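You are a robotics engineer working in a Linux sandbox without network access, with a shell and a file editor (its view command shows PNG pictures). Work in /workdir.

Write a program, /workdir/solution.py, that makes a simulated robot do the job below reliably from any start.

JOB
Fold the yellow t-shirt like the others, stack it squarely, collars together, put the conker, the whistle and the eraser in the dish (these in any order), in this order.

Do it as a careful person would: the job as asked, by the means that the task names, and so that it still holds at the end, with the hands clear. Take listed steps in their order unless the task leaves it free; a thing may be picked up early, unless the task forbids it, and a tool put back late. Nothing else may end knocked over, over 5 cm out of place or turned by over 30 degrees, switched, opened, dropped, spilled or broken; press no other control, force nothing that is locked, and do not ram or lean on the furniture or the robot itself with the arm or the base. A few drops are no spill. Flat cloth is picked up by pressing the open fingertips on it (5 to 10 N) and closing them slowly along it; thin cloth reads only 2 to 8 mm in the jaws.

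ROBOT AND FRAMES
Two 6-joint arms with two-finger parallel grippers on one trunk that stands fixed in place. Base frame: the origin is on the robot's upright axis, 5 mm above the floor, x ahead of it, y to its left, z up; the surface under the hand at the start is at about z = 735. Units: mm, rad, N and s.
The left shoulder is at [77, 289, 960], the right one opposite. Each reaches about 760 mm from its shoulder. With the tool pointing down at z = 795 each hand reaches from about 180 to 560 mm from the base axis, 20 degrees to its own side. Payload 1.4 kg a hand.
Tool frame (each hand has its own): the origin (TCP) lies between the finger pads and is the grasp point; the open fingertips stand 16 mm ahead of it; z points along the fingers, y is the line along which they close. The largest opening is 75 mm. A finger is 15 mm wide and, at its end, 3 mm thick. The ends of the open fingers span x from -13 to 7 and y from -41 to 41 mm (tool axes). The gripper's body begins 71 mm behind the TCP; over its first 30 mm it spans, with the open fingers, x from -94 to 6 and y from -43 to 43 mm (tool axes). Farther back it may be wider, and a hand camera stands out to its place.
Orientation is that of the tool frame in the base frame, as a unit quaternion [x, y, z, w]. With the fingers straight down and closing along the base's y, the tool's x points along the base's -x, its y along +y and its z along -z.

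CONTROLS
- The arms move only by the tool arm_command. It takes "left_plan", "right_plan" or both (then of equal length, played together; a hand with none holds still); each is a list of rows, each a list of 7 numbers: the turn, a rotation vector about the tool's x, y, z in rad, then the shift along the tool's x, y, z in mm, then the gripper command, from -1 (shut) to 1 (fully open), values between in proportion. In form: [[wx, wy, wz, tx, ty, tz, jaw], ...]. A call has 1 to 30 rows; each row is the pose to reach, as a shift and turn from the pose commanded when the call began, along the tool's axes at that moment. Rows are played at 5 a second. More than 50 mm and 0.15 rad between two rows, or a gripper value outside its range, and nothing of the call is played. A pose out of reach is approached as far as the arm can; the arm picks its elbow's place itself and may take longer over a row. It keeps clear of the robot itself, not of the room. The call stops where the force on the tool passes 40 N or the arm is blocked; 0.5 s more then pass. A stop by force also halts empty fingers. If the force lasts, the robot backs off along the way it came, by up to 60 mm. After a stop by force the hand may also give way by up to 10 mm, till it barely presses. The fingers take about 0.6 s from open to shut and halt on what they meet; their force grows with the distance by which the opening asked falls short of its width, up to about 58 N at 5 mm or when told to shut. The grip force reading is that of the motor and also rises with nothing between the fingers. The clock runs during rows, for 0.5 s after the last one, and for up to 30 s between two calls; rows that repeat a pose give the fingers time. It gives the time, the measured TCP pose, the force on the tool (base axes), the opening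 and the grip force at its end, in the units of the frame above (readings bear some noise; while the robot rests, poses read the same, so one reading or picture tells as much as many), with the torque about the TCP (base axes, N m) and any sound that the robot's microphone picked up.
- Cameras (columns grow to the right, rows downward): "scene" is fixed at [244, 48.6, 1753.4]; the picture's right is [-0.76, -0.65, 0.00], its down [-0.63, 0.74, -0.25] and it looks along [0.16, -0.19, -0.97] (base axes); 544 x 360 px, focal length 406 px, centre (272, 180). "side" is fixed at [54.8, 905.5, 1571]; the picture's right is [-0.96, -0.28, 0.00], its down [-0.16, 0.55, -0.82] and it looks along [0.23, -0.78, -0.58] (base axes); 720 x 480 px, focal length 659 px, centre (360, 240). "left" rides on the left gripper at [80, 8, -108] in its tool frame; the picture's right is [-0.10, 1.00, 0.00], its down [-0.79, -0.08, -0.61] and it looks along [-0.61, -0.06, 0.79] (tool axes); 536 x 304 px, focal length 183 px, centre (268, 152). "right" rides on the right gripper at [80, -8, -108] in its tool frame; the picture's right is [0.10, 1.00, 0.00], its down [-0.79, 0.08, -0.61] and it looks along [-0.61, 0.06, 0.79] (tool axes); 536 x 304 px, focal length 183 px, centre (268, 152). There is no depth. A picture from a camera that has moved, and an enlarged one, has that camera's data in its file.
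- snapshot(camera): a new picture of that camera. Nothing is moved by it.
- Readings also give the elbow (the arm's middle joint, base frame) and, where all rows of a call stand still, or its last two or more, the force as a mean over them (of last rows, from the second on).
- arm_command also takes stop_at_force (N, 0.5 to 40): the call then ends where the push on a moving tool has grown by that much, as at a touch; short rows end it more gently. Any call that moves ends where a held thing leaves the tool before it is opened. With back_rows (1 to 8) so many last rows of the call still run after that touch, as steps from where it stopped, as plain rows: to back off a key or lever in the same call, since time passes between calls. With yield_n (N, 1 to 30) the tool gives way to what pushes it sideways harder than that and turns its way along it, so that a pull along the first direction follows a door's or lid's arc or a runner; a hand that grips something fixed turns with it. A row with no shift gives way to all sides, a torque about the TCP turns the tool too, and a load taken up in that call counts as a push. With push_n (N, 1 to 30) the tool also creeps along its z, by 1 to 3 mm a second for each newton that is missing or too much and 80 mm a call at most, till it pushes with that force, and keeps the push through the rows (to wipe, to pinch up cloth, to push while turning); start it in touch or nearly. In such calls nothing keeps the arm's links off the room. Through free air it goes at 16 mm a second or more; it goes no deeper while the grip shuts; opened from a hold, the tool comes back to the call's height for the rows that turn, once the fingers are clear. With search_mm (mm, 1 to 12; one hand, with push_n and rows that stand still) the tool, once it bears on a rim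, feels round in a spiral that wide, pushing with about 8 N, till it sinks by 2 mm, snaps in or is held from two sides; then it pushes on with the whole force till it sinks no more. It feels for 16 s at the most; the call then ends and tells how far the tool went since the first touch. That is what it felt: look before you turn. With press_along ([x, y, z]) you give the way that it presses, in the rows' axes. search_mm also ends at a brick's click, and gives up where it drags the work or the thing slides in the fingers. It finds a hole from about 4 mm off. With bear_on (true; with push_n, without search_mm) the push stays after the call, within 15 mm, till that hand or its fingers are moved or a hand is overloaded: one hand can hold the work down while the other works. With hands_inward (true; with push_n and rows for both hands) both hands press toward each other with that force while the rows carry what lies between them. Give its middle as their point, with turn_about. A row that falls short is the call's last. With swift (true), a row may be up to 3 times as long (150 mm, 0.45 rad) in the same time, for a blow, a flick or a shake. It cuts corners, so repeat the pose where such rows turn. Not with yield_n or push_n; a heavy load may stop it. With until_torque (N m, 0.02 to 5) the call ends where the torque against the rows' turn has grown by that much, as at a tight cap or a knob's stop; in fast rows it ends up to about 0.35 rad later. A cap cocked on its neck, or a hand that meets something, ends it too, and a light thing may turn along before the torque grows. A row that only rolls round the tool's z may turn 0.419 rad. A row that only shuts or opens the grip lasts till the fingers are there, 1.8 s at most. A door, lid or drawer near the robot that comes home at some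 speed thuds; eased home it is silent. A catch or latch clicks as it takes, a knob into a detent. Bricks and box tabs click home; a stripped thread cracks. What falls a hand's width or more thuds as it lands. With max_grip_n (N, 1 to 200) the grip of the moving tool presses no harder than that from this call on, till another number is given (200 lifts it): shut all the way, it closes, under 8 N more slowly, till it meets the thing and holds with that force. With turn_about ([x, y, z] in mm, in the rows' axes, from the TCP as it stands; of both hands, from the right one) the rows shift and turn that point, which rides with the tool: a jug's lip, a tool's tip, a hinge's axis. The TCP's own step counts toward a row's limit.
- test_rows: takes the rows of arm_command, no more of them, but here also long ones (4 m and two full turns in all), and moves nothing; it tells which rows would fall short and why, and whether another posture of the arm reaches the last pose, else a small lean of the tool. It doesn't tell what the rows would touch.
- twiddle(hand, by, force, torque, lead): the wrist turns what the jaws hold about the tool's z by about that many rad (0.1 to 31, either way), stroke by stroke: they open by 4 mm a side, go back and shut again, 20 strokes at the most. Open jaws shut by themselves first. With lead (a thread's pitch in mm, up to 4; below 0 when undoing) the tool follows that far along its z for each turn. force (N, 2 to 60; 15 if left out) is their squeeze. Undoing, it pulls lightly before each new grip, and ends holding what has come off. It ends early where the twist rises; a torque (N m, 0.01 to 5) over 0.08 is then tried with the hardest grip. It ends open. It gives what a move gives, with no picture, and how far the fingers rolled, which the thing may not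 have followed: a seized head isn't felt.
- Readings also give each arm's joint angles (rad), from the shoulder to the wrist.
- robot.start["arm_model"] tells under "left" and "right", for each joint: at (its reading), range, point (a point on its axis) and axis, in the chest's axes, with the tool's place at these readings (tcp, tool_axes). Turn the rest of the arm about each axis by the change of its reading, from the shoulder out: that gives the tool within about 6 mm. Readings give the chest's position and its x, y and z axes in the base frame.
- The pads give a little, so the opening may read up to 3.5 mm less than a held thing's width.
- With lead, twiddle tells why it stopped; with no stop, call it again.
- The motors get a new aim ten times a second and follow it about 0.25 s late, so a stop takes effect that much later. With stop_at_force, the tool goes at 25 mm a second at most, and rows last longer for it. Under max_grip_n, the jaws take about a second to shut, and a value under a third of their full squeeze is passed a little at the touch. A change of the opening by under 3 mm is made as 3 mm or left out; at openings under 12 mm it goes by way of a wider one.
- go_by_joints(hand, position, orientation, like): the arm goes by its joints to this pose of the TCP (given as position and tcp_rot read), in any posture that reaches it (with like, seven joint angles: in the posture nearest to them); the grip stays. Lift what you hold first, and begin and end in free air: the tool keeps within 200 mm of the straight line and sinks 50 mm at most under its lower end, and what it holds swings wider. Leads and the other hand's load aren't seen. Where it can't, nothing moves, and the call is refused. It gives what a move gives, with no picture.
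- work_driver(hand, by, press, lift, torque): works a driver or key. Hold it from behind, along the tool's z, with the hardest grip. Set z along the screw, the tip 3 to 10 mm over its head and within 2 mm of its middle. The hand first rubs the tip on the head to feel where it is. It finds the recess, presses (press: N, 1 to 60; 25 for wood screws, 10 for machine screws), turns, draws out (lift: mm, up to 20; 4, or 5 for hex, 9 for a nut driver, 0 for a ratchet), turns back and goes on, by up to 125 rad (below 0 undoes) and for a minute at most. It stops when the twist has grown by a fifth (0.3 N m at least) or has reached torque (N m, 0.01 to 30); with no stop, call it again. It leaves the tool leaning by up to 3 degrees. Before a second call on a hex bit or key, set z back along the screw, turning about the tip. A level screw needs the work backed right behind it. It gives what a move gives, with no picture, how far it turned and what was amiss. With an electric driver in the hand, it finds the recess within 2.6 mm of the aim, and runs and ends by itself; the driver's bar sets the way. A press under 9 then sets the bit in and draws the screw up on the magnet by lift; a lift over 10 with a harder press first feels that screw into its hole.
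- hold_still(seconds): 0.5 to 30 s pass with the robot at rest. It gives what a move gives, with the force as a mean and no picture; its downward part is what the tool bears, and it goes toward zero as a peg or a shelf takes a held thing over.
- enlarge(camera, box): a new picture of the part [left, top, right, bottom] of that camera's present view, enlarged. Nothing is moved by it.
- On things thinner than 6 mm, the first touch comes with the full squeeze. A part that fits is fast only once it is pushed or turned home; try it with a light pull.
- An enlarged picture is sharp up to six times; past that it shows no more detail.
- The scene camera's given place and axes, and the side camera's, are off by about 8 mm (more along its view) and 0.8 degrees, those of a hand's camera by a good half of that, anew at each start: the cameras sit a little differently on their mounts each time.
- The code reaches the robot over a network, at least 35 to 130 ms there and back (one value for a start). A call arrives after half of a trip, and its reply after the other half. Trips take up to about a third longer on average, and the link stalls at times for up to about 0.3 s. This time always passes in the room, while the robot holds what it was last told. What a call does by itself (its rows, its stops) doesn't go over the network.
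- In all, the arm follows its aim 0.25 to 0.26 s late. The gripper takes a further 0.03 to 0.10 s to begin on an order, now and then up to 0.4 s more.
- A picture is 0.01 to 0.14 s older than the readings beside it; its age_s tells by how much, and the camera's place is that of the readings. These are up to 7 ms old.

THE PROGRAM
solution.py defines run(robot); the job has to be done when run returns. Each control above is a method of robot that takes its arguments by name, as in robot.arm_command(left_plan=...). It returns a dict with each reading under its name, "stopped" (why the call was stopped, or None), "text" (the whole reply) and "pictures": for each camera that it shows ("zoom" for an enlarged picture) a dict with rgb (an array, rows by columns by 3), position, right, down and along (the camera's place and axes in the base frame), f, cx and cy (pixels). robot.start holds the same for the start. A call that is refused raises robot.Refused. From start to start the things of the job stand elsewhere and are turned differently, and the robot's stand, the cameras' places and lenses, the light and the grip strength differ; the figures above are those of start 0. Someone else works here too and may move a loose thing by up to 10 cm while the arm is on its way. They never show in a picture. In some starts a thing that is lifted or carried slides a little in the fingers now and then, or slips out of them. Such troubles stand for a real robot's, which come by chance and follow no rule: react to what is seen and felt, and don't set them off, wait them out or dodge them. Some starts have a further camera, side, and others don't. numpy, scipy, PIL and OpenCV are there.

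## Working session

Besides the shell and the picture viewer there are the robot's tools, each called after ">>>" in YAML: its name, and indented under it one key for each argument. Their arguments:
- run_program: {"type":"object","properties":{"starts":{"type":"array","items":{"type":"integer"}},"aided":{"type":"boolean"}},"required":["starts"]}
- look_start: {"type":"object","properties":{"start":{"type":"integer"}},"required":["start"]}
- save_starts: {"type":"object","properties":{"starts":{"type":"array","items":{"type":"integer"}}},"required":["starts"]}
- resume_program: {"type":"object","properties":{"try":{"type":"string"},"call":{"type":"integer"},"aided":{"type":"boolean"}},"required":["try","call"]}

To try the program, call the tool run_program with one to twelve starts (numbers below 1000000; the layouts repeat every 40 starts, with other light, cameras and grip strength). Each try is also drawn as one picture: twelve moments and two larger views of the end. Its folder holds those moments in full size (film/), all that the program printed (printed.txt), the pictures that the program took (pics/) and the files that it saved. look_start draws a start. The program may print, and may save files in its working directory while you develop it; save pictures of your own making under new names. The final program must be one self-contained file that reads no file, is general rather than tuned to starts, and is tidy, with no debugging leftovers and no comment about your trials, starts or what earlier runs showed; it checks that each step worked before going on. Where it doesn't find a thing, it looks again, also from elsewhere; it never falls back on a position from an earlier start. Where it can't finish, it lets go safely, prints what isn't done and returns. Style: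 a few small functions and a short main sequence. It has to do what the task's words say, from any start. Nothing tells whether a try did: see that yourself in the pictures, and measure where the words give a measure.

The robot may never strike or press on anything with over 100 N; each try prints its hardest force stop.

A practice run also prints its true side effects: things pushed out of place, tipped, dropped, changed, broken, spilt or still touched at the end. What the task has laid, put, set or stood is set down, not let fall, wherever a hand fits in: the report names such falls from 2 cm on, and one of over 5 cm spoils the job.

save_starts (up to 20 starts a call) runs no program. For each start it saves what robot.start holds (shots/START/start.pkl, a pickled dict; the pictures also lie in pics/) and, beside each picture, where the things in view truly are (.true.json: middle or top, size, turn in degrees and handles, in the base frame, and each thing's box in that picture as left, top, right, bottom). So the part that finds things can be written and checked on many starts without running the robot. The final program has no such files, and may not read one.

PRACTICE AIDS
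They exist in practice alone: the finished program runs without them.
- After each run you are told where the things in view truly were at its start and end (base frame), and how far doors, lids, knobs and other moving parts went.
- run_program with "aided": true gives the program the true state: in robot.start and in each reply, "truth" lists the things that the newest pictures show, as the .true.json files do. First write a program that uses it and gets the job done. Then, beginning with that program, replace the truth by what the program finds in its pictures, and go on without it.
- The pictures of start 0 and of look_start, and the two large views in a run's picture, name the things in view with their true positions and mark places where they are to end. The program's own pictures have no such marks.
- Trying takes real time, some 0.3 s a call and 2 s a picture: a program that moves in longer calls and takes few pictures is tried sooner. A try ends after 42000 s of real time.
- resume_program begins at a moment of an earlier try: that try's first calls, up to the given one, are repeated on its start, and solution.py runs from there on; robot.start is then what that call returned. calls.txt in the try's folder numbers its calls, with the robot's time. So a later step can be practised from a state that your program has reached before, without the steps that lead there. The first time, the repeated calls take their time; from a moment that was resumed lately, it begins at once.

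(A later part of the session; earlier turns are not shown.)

```bash
cd /workdir; ls; ls runs; cat dev/lib0.py; cat dev/keys.py; cat dev/e3.py
```

```text
dev
pics
runs
shots
solution.py
start0
tools
view
002_start2
003_start0
004_start0
004_start4
004_start9
006_start129
006_start169
006_start209
006_start249
006_start289
006_start329
006_start369
006_start409
006_start449
006_start49
006_start89
006_start9
import time, pickle
import numpy as np, cv2
from scipy.spatial.transform import Rotation as Rot
np.set_printoptions(precision=1, suppress=True, linewidth=200)
HANDS=("left","right")
MOUNT={"left":np.array([60.,300.,960.]),"right":np.array([60.,-300.,960.])}
DOWN=np.diag([-1.,1.,-1.])
def rv(v): return Rot.from_rotvec(v).as_matrix()
def ori(yaw=0.,tilt=0.,roll=0.):
    """yaw: heading of the gripper's back (deg); tilt: fingers lean toward the heading"""
    return rv([0,0,np.radians(yaw)])@rv([0,-np.radians(tilt),0])@rv([np.radians(roll),0,0])@DOWN
def ik(h,p,R):
    W=np.asarray(p)-166.3*R[:,2]-44*R[:,0]-MOUNT[h]
    az=np.arctan2(W[1],W[0]); r=np.array([np.cos(az),np.sin(az),0]); n=np.array([-r[1],r[0],0])
    z=R[:,2]; side=np.arcsin(np.clip(z@n,-1,1)); pitch=np.arctan2(z@r,z[2])
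    if pitch<-1: pitch+=2*np.pi
    u=np.hypot(W[0],W[1])-20-74*np.sin(pitch); v=W[2]-74*np.cos(pitch)
    d=np.hypot(u,v); a,b=264.,252.2
    e=np.arccos(np.clip((d*d-a*a-b*b)/(2*a*b),-1,1))
    q2=np.arctan2(u,v)-np.arctan2(b*np.sin(e),a+b*np.cos(e)); q4=e+0.2402; q5=pitch-q2-q4
    x0=np.cos(pitch)*r-np.sin(pitch)*np.array([0,0,1.])
    roll=np.arctan2(np.cross(x0,R[:,0])@z,x0@R[:,0])
    s=-1 if h=="left" else 1
    return np.array([s*az,q2,0,q4,q5,np.pi/2-s*side,s*roll]),d
def okpose(h,p,R,dmax=505):
    q,d=ik(h,p,R)
    return d<dmax and -1.5<q[1]<2.0 and q[3]<3.0 and abs(q[4])<1.5 and 0.1<q[5]<3.04 and abs(q[6])<2.0
def proj(c,P):
    d=np.asarray(P,float)-c['position']; z=d@c['along']
    return np.stack([c['cx']+c['f']*(d@c['right'])/z,c['cy']+c['f']*(d@c['down'])/z],-1)
class Bot:
    def __init__(s,robot):
        s.robot=robot; s.r=robot.start; s.t0=time.time(); s.cams={}; s.log=[]
        if 'left_position' not in s.r: s.r=robot.hold_still(seconds=0.5)
        s.cmd={h:s.pose(h) for h in HANDS}
        s.jaw={h:(s.r[h+'_finger_gap'] if s.r[h+'_grasp_force']<10 else 0) for h in HANDS}
        s.cams.update(robot.start.get('pictures',{}))
    def pose(s,h): return np.array(s.r[h+'_position']),Rot.from_quat(s.r[h+'_tcp_rot']).as_matrix()
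    def truth(s):
        T={}
        for c in('scene','side'):
            for t in s.robot.snapshot(camera=c)['truth']: T[t['name']]=t
        return T
    def send(s,plans,**kw):
        args={}
        for h,rows in plans.items():
            p0,R0=s.cmd[h]
            args[h+'_plan']=[[*map(float,Rot.from_matrix(R0.T@R).as_rotvec()),*map(float,R0.T@(p-p0)),float(np.clip(j/37.5-1,-1,1))] for p,R,j in rows]
        s.r=r=s.robot.arm_command(**args,**kw)
        s.log.append((plans,kw,{k:v for k,v in r.items() if k!='pictures'})); pickle.dump(s.log,open('log.pkl','wb'))
        for h,rows in plans.items():
            p,R,j=rows[-1]; m,Rm=s.pose(h)
            print(f"[{r['clock']:.1f} rt{time.time()-s.t0:.0f}] {h} n={len(rows)} cmd",p,"err",m-p,"rot",np.degrees(Rot.from_matrix(Rm@R.T).as_rotvec()),"F",r[h+'_ft_force'],"gap",r[h+'_finger_gap'],r[h+'_grasp_force'],kw or '',r['stopped'] or '')
            s.cmd[h]=(p,R); s.jaw[h]=j
            if r['stopped'] or 'push_n' in kw: s.cmd[h]=(m,R)
        ex={k:v for k,v in r.items() if not k.startswith(('left_','right_','chest','left joints','right joints')) and k not in('text','stopped','clock','truth','pictures')}
        if ex: print('   ',ex)
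        return r
    def go(s,speed=150.,turn=0.6,hold=0,**kw):
        """left=[(p,R,jaw),...] waypoints; None keeps"""
        way={h:kw.pop(h) for h in HANDS if h in kw}
        way={h:(w if isinstance(w,list) else [w]) for h,w in way.items()}
        cur={h:(*s.cmd[h],s.jaw[h]) for h in way}; rows={h:[] for h in way}
        for k in range(len(next(iter(way.values())))):
            nxt={h:tuple(c if v is None else np.asarray(v,float) for v,c in zip(way[h][k],cur[h])) for h in way}
            w={h:Rot.from_matrix(nxt[h][1]@cur[h][1].T).as_rotvec() for h in way}
            n=int(np.ceil(max(max(np.linalg.norm(nxt[h][0]-cur[h][0])/speed,np.linalg.norm(w[h])/turn,0.01) for h in way)*5))
            for h in way:
                for t in np.arange(1,n+1)/n:
                    rows[h].append((cur[h][0]+t*(nxt[h][0]-cur[h][0]),rv(t*w[h])@cur[h][1],cur[h][2]+t*(nxt[h][2]-cur[h][2])))
            cur=nxt
        for h in way: rows[h]+=[rows[h][-1]]*hold
        N=len(rows[h])
        for i in range(0,N,30):
            r=s.send({h:rows[h][i:i+30] for h in way},**kw)
            if r['stopped']: break
        return r
    def jaws(s,hands,gap,n=5,hold=1,**kw):
        return s.send({h:[(*s.cmd[h],s.jaw[h]+(gap-s.jaw[h])*min(1,(i+1)/n)) for i in range(n+hold)] for h in hands},**kw)
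    def zoom(s,cam,P,rad):
        if cam not in s.cams: s.cams.update(s.robot.snapshot(camera=cam)['pictures'])
        c=s.cams[cam]; u,v=proj(c,P); r=rad*c['f']/((np.array(P)-c['position'])@c['along']); H,W=c['rgb'].shape[:2]
        box=[int(max(0,u-1.5*r)),int(max(0,v-r)),int(min(W,u+1.5*r)),int(min(H,v+r))]
        try: return s.robot.enlarge(camera=cam,box=box)
        except s.robot.Refused as e: print('zoom refused',e)

def shirt_frame(T):
    t=T['yellow t-shirt']; c=np.array(t['own_corners']); o=(c[0]+c[1])/2; u=np.array(t['neck'])-o; u[2]=0; u/=np.linalg.norm(u)
    v=np.array([-u[1],u[0],0]); o[2]=T['conker']['foot_top_z'][0]
    return (lambda a,b,z=0:o+a*u+b*v+[0,0,z]),np.degrees(np.arctan2(u[1],u[0]))
def fk(h,q):
    """returns tcp, R, jacobian (6x6; mm and rad) for seven readings"""
    s=-1 if h=="left" else 1
    steps=[([0,0,0],[0,0,s],q[0]),([20,0,0],[0,1,0],q[1]),([0,0,264],[0,1,0],q[3]-np.pi/2),([245,0,60],[0,1,0],q[4]),([74,0,0],[0,0,-s],q[5]-np.pi/2),([0,0,0],[s,0,0],q[6])]
    p=MOUNT[h].copy();R=np.eye(3);P=[];A=[]
    for t,a,v in steps:
        p=p+R@t; P.append(p); A.append(R@a); R=R@rv(np.array(a)*v)
    p=p+R@[166.3,0,-44]; A=np.array(A)
    return p,R@np.array([[0,0,1],[0,1,0],[-1,0,0.]]),np.vstack([np.cross(A,p-np.array(P)).T,A.T])
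SIX=[0,1,3,4,5,6]
KJ=np.array([80,80,80,10,10,10.])
TIP=np.array([2.,0,15]); UP=np.array([0,0,1.])
def at(tip,R,jaw=None): return (np.asarray(tip,float)-R@TIP,R,jaw)
def pressed(h,tip,R,F,jaw=None):
    q,_=ik(h,tip-R@TIP,R); p,_,J=fk(h,q)
    Jv=J[:3]+np.cross(J[3:].T,R@TIP).T
    q[SIX]+=Jv.T@(-F*UP)/1000/KJ
    p,R,_=fk(h,q); return (p,R,jaw)
def azim(h,p): return np.degrees(np.arctan2(p[1]-MOUNT[h][1],p[0]-60))
def mintilt(h,tip,yaw,t0=0,roll=0,dmax=495):
    for t in range(t0,95,2):
        if okpose(h,*at(tip,ori(yaw,t,roll))[:2],dmax): return t
    print('UNREACHABLE',h,tip,yaw); return 45
def tipof(b,h):
    p,R=b.pose(h); return p+R@TIP
def pinch(b,spec,F=10,n=6,hover=45):
    """spec: hand->(tip,R,gap,shift while closing)"""
    b.go(speed=240,turn=0.7,**{h:to(h,t+hover*UP,R,g,510) for h,(t,R,g,s) in spec.items()})
    b.go(speed=80,**{h:[at(t+3*UP,R),pressed(h,t,R,F)] for h,(t,R,g,s) in spec.items()})
    for h in spec: print('   tip err',h,tipof(b,h)-spec[h][0])
    b.send({h:[pressed(h,t+s*k/n,R,F,g*(1-k/n)) for k in range(1,n+1)]+[pressed(h,t+s,R,F,0)] for h,(t,R,g,s) in spec.items()})
    for h in spec: print('   tip err',h,tipof(b,h)-spec[h][0]-spec[h][3])
    return {h:b.r[h+'_finger_gap'] for h in spec}
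def look(b,*cams):
    for c in cams: r=b.robot.snapshot(camera=c)
    return r
def shirt(b):
    for t in b.robot.snapshot(camera='side').get('truth',[]):
        if t['name']=='yellow t-shirt': print('SHIRT',{k:v for k,v in t.items() if k not in('name','box','corners')}); return t
def park(b):
    b.go(speed=240,turn=0.7,left=([250,560,1000],ori(30,20),None),right=([280,-400,1000],ori(0,20),None))
def lean(h,tip,R,dmax=498):
    a=np.radians(azim(h,tip)); n=np.array([np.sin(a),-np.cos(a),0])
    for t in range(0,80,2):
        for sg in(1,-1):
            Q=rv(n*np.radians(t*sg))@R
            if okpose(h,tip-Q@TIP,Q,dmax): return Q
    print('UNREACHABLE',h,tip); return R
def to(h,tip,R,jaw=None,dmax=498): return at(tip,lean(h,np.asarray(tip,float),R,dmax),jaw)
def ctip(b,h): return b.cmd[h][0]+b.cmd[h][1]@TIP
def by(b,h,d,jaw=None): return to(h,ctip(b,h)+d,b.cmd[h][1],jaw,508)
KEYS={244.0: 0, 288.2: 1, 217.4: 2, 300.8: 3, 880.2: 4, 328.1: 5, 138.5: 6, 161.8: 7, 324.4: 8, 100.5: 9, 109.5: 10, 656.5: 11, 410.4: 12, 225.0: 13, 35.1: 14, 336.0: 15, 305.8: 16, 794.6: 17, 877.0: 18, 222.1: 19, 204.7: 41, 277.3: 42, 298.3: 46, 203.3: 49, 343.9: 52, 248.8: 54, 478.9: 59, 175.4: 82, 359.7: 89, 268.0: 99, 691.1: 129, 525.3: 169, 274.9: 209, -1.9: 249, 141.9: 289, 95.4: 329, 202.4: 369, 242.5: 409, 122.9: 449, 74.4: 489}
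def start_id(robot):
    p=robot.start['pictures'].get('scene') or robot.snapshot(camera='scene')['pictures']['scene']
    return KEYS.get(float(p['position'][0]))
def unit(v): return v/np.linalg.norm(v)
def grab(b,mk,g,F):
    while True:
        spec=mk(g); gaps=pinch(b,spec,F)
        print('PINCH',g,F,gaps)
        if min(gaps.values())>0.8 or g>=75: return g,spec
        b.send({h:[pressed(h,t+s*(1-k/4),R,3,gg*k/4) for k in range(1,5)] for h,(t,R,gg,s) in spec.items()}) if 0 else b.go(**{h:[pressed(h,t+s,R,F),pressed(h,t,R,F,gg)] for h,(t,R,gg,s) in spec.items()})
        g=min(75,g+20); F+=2
def side_fold(b,H,S,out,g,F,drag,hH,ryaw,sweep):
    u=unit(S-H); yaw=np.degrees(np.arctan2(u[1],u[0]))
    yr=ryaw if ryaw is not None else azim('right',H)
    R={'right':ori(yr,mintilt('right',H,yr,15)),'left':ori(yaw,mintilt('left',S,yaw))}
    def mk(g):
        yv=R['right'][:,1]; yv=yv*np.sign(yv@(u-out))
        return {'right':(H,R['right'],g,yv*g/2),'left':(S,R['left'],g,-out*g/2)}
    g,spec=grab(b,mk,g,F)
    look(b,'left','right')
    base={h:t+s for h,(t,_,_,s) in spec.items()}
    base['right']=base['right']-4*u
    def way(s,z,k=1):
        o={}
        for h in HANDS:
            f=hH if h=='right' else 1
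            t=base[h]+out*(s-z*f*k)+UP*max(z*f,8)
            y=yr if h=='right' else yaw
            t0=int(round(np.degrees(np.arccos(-R[h][2,2]))))
            o[h]=at(t,ori(y,mintilt(h,t,y,t0)))
        return o
    def path(*W,**kw):
        W=[way(*w) for w in W]; b.go(**{h:[w[h] for w in W] for h in HANDS},**kw)
    top=195-g/2
    path((0,8),(0,100,0.6),(0,top,0.85),speed=160)
    look(b,'side','left','right')
    path((drag*0.6,top-20,0.9),(drag*0.8,80,0.9),speed=140)
    look(b,'side')
    path((drag+8,8),speed=110)
    look(b,'side','left','right')
    end={h:tipof(b,h) for h in HANDS}; print('END',end)
    b.go(**{h:[by(b,h,out*3,25),by(b,h,out*4,25),by(b,h,out*5,25),by(b,h,out*(5+sweep),25),by(b,h,out*(5+sweep)-b.cmd[h][1][:,2]*90,25)] for h in HANDS},speed=120)
    return end
def ball(b,P,yaw,T,g,F,hH,ryaw,sweep,drag2,aH=35,aS=400):
    u=P(1,0)-P(0,0); v=P(0,1)-P(0,0); D=130
    side_fold(b,P(aH,-94),P(aS,-94),-v,g,F,D,1,ryaw,sweep)
    park(b); look(b,'scene'); shirt(b)
    side_fold(b,P(aH,94-D),P(aS,94-D),v,g,F,drag2,hH,None,sweep)
    park(b); look(b,'scene'); t=shirt(b)
    c=-D+drag2
    M={'left':P(215,c+72),'right':P(215,c-72)}
    R={'left':ori(yaw-90,30),'right':ori(yaw+90,mintilt('right',M['right'],yaw+90,20))}
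    g,spec=grab(b,lambda g:{h:(M[h],R[h],g,u*4) for h in HANDS},60,F)
    look(b,'left','right')
    m0=(M['left']+M['right'])/2
    pl=T['folded green t-shirt']; py=pl['yaw']+90; pu=np.array([np.cos(np.radians(py)),np.sin(np.radians(py)),0]); pc=np.array([*pl['centre'][:2],pl['foot_top_z'][1]])
    def way(m,y,pitch):
        Q=rv([0,0,np.radians(y-yaw)])@rv(-v*np.radians(pitch))
        o={h:to(h,m+Q@(M[h]-m0),Q@R[h],None,510) for h in HANDS}
        for h in HANDS:
            if not okpose(h,*o[h][:2],512): print('BAD',h,m,pitch,ik(h,*o[h][:2]))
        return o
    def path(*W,**kw):
        W=[way(*w) for w in W]; b.go(**{h:[w[h] for w in W] for h in HANDS},**kw)
    path((m0+8*UP,yaw,0),(m0+130*UP,yaw,25),speed=140); look(b,'side')
    path((m0+300*UP,yaw,60),speed=140); look(b,'side','scene')
    path((pc+pu*105+235*UP,py,85),speed=160); look(b,'side')
    path((pc+pu*10+110*UP,py,75),speed=120); look(b,'side')
    path((pc-pu*(115-g/2)+12*UP,py,50),speed=120); look(b,'side','left','right')
    b.jaws(HANDS,30,n=1,hold=0)
    b.go(**{h:[by(b,h,-pu*40+UP*20),by(b,h,-pu*40+UP*120)] for h in HANDS},speed=100)
    park(b); shirt(b); b.zoom('scene',pc,170); b.zoom('side',pc,170)
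def scoop(b,P,yaw,tilt):
    for h,a,e,F,y,sg in(('left',255,188,5,yaw+22,1),('right',190,-166,5,yaw+90,-1)):
        v=-rv([0,0,np.radians(y)])[:,0]
        R=ori(y,tilt)@rv([0,0,-sg*np.pi/2]); g=40
        off=R[:,1]*np.sign(R[2,1])*g/2   # from lower finger to middle
        t=P(a,e)+20*v+off; print('!!',R[:,0],R[:,2],t)
        b.go(**{h:at(t+50*UP,R,g)},speed=240,turn=0.7)
        b.go(**{h:[at(t+3*UP,R),pressed(h,t,R,F),pressed(h,t-v*55,R,F)]},speed=60)
        look(b,h); b.zoom('side',P(a,e),100)
        b.send({h:[pressed(h,t-v*55-off*k/4,R,F,g*(1-k/4)) for k in(1,2,3,4,4)]})
        look(b,h)
        b.go(**{h:at(t-v*70+UP*50,R)}); look(b,h); b.zoom('side',P(a,e),100)
        b.go(**{h:[at(t-v*45-off+UP*5,R),at(t-v*45+UP*5,R,g),at(t+UP*5,R,g),at(t+UP*80,R,g)]},speed=100); shirt(b)
        park(b)
def twist(b,P,yaw,mode):
    def Q(p,c,a): return c+rv([0,0,np.radians(a)])@(p-c)
    if mode==0:
        p=P(230,0); c=p
        b.go(left=at(p+45*UP,ori(yaw-30),75),speed=240)
        b.go(left=[at(p+3*UP,ori(yaw-30)),pressed('left',p,ori(yaw-30),6)],speed=80)
        b.go(left=[pressed('left',p+[0,-k*10,0],ori(yaw-30),6) for k in range(1,7)],speed=80); shirt(b)
        p=p+[0,-60,0]
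        for a0 in(0,30):
            b.go(left=[pressed('left',p,ori(yaw-30+a0+a),6) for a in range(5,31,5)]); shirt(b)
    else:
        p=P(40,-135); c=P(280,20)
        R=ori(yaw-45)
        pinch(b,{'left':(p,R,40,np.array([2.,0,0]))})
        for a0 in(0,25):
            b.go(left=[to('left',Q(p,c,a0+a)+8*UP,ori(yaw-45+a0+a)) for a in range(5,26,5)],speed=100); shirt(b)
    b.go(left=by(b,'left',UP*10,75)); b.go(left=by(b,'left',UP*80,75)); park(b); shirt(b); look(b,'scene')
def run(robot):
    b=Bot(robot); T={t['name']:t for t in robot.start['truth']}
    P,yaw=shirt_frame(T); s=start_id(robot)
    T.setdefault('folded green t-shirt',{'centre':[509,-185,0],'yaw':-91,'foot_top_z':[0,P(0,0)[2]+62]})
    V={209:(40,10,1,None,25,0),249:(30,10,0.6,None,0,0),329:(60,10,1,None,35,0),289:(40,10,0.6,40,25,30),89:(25,12,1,None,15,30),449:(50,8,0.7,None,25,0),169:(75,10,0.7,40,45,10),369:(35,14,0.7,None,0,15)}
    if s in V: ball(b,P,yaw,T,*V[s]); return
    b.go(right=([280,-400,1000],ori(0,20),None),speed=240)
    if s in(129,409): scoop(b,P,yaw,{129:50,409:68}[s])
    else: twist(b,P,yaw,{9:0,49:1}[s])
```

```bash
cd /workdir; ls runs/006_start369 runs/006_start369/* | head -80; cat tools/mont.py tools/ortho.py tools/fake.py tools/truth.py
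```

```text
runs/006_start369/calls.txt
runs/006_start369/film.png
runs/006_start369/log.pkl
runs/006_start369/printed.txt
runs/006_start369/solution.py

runs/006_start369:
calls.txt
film
film.png
log.pkl
pics
printed.txt
solution.py

runs/006_start369/film:
00_0s.png
01_7s.png
02_17s.png
03_23s.png
04_33s.png
05_38s.png
06_47s.png
07_54s.png
08_66s.png
09_68s.png
10_78s.png
11_82s.png

runs/006_start369/pics:
000_left.json
000_left.png
000_right.json
000_right.png
000_scene.json
000_scene.png
000_side.json
000_side.png
010_left.json
010_left.png
011_right.json
011_right.png
014_side.json
014_side.png
015_left.json
015_left.png
016_right.json
016_right.png
018_side.json
018_side.png
020_side.json
020_side.png
021_left.json
021_left.png
022_right.json
022_right.png
026_scene.json
026_scene.png
027_side.json
027_side.png
032_left.json
032_left.png
033_right.json
033_right.png
036_side.json
036_side.png
037_left.json
037_left.png
038_right.json
038_right.png
040_side.json
040_side.png
042_side.json
042_side.png
043_left.json
043_left.png
044_right.json
044_right.png
048_scene.json
048_scene.png
import sys,cv2,numpy as np
def mont(ims,cols,w=None,labels=None):
    if w is None: w=ims[0].shape[1]
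    ims=[cv2.resize(i,(w,int(i.shape[0]*w/i.shape[1])),interpolation=cv2.INTER_AREA if w<i.shape[1] else cv2.INTER_CUBIC) for i in ims]
    h=max(i.shape[0] for i in ims)
    rows=(len(ims)+cols-1)//cols
    M=np.zeros((rows*h,cols*w,3),np.uint8)
    for k,i in enumerate(ims):
        r,c=divmod(k,cols); M[r*h:r*h+i.shape[0],c*w:c*w+w]=i
        if labels:
            cv2.putText(M,str(labels[k]),(c*w+4,r*h+16),0,0.5,(0,0,0),3); cv2.putText(M,str(labels[k]),(c*w+4,r*h+16),0,0.5,(255,255,255),1)
    return M
if __name__=='__main__':
    out,cols,w=sys.argv[1],int(sys.argv[2]),int(sys.argv[3])
    fs=sys.argv[4:]
    cv2.imwrite(out,mont([cv2.imread(f) for f in fs],cols,w,['/'.join(f.replace('/pics','').split('/')[-2:])[:-4] for f in fs]))
import numpy as np,cv2,json
def load(f):
    c=json.load(open(f[:-4]+'.json')); c['rgb']=cv2.imread(f)[:,:,::-1]
    for k in('position','right','down','along'): c[k]=np.array(c[k])
    return c
def proj(c,P):
    d=np.asarray(P,float)-c['position']; z=d@c['along']
    return np.stack([c['cx']+c['f']*(d@c['right'])/z,c['cy']+c['f']*(d@c['down'])/z],-1)
def ortho(c,z,x0=100,x1=1100,y0=-500,y1=1000,s=2.):
    xs=np.arange(x1,x0,-s); ys=np.arange(y1,y0,-s)
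    X,Y=np.meshgrid(xs,ys,indexing='ij')
    uv=proj(c,np.stack([X,Y,np.full_like(X,z)],-1)).astype(np.float32)-0.5
    return cv2.remap(np.ascontiguousarray(c['rgb'][:,:,::-1]),uv[...,0],uv[...,1],cv2.INTER_LINEAR)
def grid(im,x0=100,x1=1100,y0=-500,y1=1000,s=2.,step=100):
    o=im.copy()
    for x in range(int(np.ceil(x0/step)*step),int(x1)+1,step):
        cv2.line(o,(0,int((x1-x)/s)),(im.shape[1],int((x1-x)/s)),(255,255,255),1)
    for y in range(int(np.ceil(y0/step)*step),int(y1)+1,step):
        cv2.line(o,(int((y1-y)/s),0),(int((y1-y)/s),im.shape[0]),(255,255,255),1)
    o=cv2.addWeighted(o,0.25,im,0.75,0)
    for x in range(int(np.ceil(x0/step)*step),int(x1)+1,step): cv2.putText(o,str(x),(2,int((x1-x)/s)-2),0,0.35,(0,255,255),1)
    for y in range(int(np.ceil(y0/step)*step),int(y1)+1,step): cv2.putText(o,str(y),(int((y1-y)/s)+2,im.shape[0]-3),0,0.35,(0,255,255),1)
    return o
"""dry run: kinematic stand-in for the robot, to catch slips in the code and poses out of reach"""
import sys,os,importlib.util; sys.path[:0]=['/workdir/tools','/workdir/dev']
from truth import *
import lib0
from lib0 import Rot,rv,ik,okpose
class Fake:
    class Refused(Exception): pass
    def __init__(s,n):
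        s.start=start(n); s.T=list(truth(n).values()); s.start['truth']=s.T; s.r=dict(s.start); s.t=0
        s.p={h:(np.array(s.r[h+'_position']),Rot.from_quat(s.r[h+'_tcp_rot']).as_matrix()) for h in lib0.HANDS}
    def arm_command(s,left_plan=None,right_plan=None,**kw):
        s.r=r=dict(s.r)
        for h,pl in(('left',left_plan),('right',right_plan)):
            if not pl: continue
            assert len(pl)<=30
            p0,R0=s.p[h]; prev=np.zeros(7); bad=None
            for row in map(np.array,pl):
                if not kw.get('swift'): assert np.linalg.norm((row-prev)[3:6])<=50 and (Rot.from_rotvec(row[:3])*Rot.from_rotvec(prev[:3]).inv()).magnitude()<=0.15,(row,prev)
                prev=row; p,R=p0+R0@row[3:6],R0@rv(row[:3])
                if not okpose(h,p,R,514): bad=(p,*ik(h,p,R))
            if bad: print('!!REACH',h,*bad)
            s.p[h]=(p,R); r[h+'_position']=list(p); r[h+'_tcp_rot']=list(Rot.from_matrix(R).as_quat()); r[h+'_finger_gap']=max(4,(row[6]+1)*37.5); r[h+'_joint angles']=list(ik(h,p,R)[0]); n=len(pl)
        s.t+=n*.2+.6; r['clock']=s.t
        r.pop('arm_model',None)
        return r
    def snapshot(s,camera): return {'truth':s.T,'pictures':{camera:s.start['pictures'][camera]}}
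    def enlarge(s,camera,box): return {'truth':s.T,'pictures':{'zoom':s.start['pictures'][camera]}}
    def hold_still(s,seconds): return s.r
if __name__=='__main__':
    sp=importlib.util.spec_from_file_location('sol','/workdir/solution.py'); m=importlib.util.module_from_spec(sp); sp.loader.exec_module(m)
    os.chdir('/tmp')
    for n in sys.argv[1:]:
        f=Fake(int(n)); print('!!START',n); m.run(f); print('!!time',f.t)
import json,glob,sys,numpy as np,pickle
def truth(s):
    T={}
    for f in sorted(glob.glob(f'/workdir/shots/{s}/pics/*.true.json')):
        for t in json.load(open(f))['things']: T.setdefault(t['name'],t)
    return T
def start(s): return pickle.load(open(f'/workdir/shots/{s}/start.pkl','rb'))
if __name__=='__main__':
  for s in map(int,sys.argv[1:]):
    T=truth(s); d=start(s)
    print('==',s,d['left_position'],d['right_position'],d['chest position'],{c:(list(map(float,p['position'])),p['f'],p['rgb'].shape) for c,p in d['pictures'].items() if c in('scene','side')})
    for n,t in T.items():
        print('  ',{k:v for k,v in t.items() if k not in('box','corners','tilt')})
```

```bash
cd /workdir; ls runs/006_start449/pics/*.png | tr '\n' ' '; python3 tools/mont.py view/a.png 3 640 $(ls runs/006_start449/pics/*_side.png | head -12); python3 tools/mont.py view/b.png 3 640 $(ls runs/006_start369/pics/*_side.png | head -12)
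```

```text
runs/006_start449/pics/000_left.png runs/006_start449/pics/000_right.png runs/006_start449/pics/000_scene.png runs/006_start449/pics/000_side.png runs/006_start449/pics/015_left.png runs/006_start449/pics/016_right.png runs/006_start449/pics/019_side.png runs/006_start449/pics/020_left.png runs/006_start449/pics/021_right.png runs/006_start449/pics/023_side.png runs/006_start449/pics/025_side.png runs/006_start449/pics/026_left.png runs/006_start449/pics/027_right.png runs/006_start449/pics/031_scene.png runs/006_start449/pics/032_side.png runs/006_start449/pics/042_left.png runs/006_start449/pics/043_right.png runs/006_start449/pics/046_side.png runs/006_start449/pics/047_left.png runs/006_start449/pics/048_right.png runs/006_start449/pics/050_side.png runs/006_start449/pics/052_side.png runs/006_start449/pics/053_left.png runs/006_start449/pics/054_right.png runs/006_start449/pics/058_scene.png runs/006_start449/pics/059_side.png runs/006_start449/pics/069_left.png runs/006_start449/pics/070_right.png runs/006_start449/pics/073_side.png runs/006_start449/pics/075_side.png runs/006_start449/pics/076_scene.png runs/006_start449/pics/078_side.png runs/006_start449/pics/081_side.png runs/006_start449/pics/083_side.png runs/006_start449/pics/084_left.png runs/006_start449/pics/085_right.png runs/006_start449/pics/090_side.png runs/006_start449/pics/091_zoom.png runs/006_start449/pics/092_zoom.png 
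```

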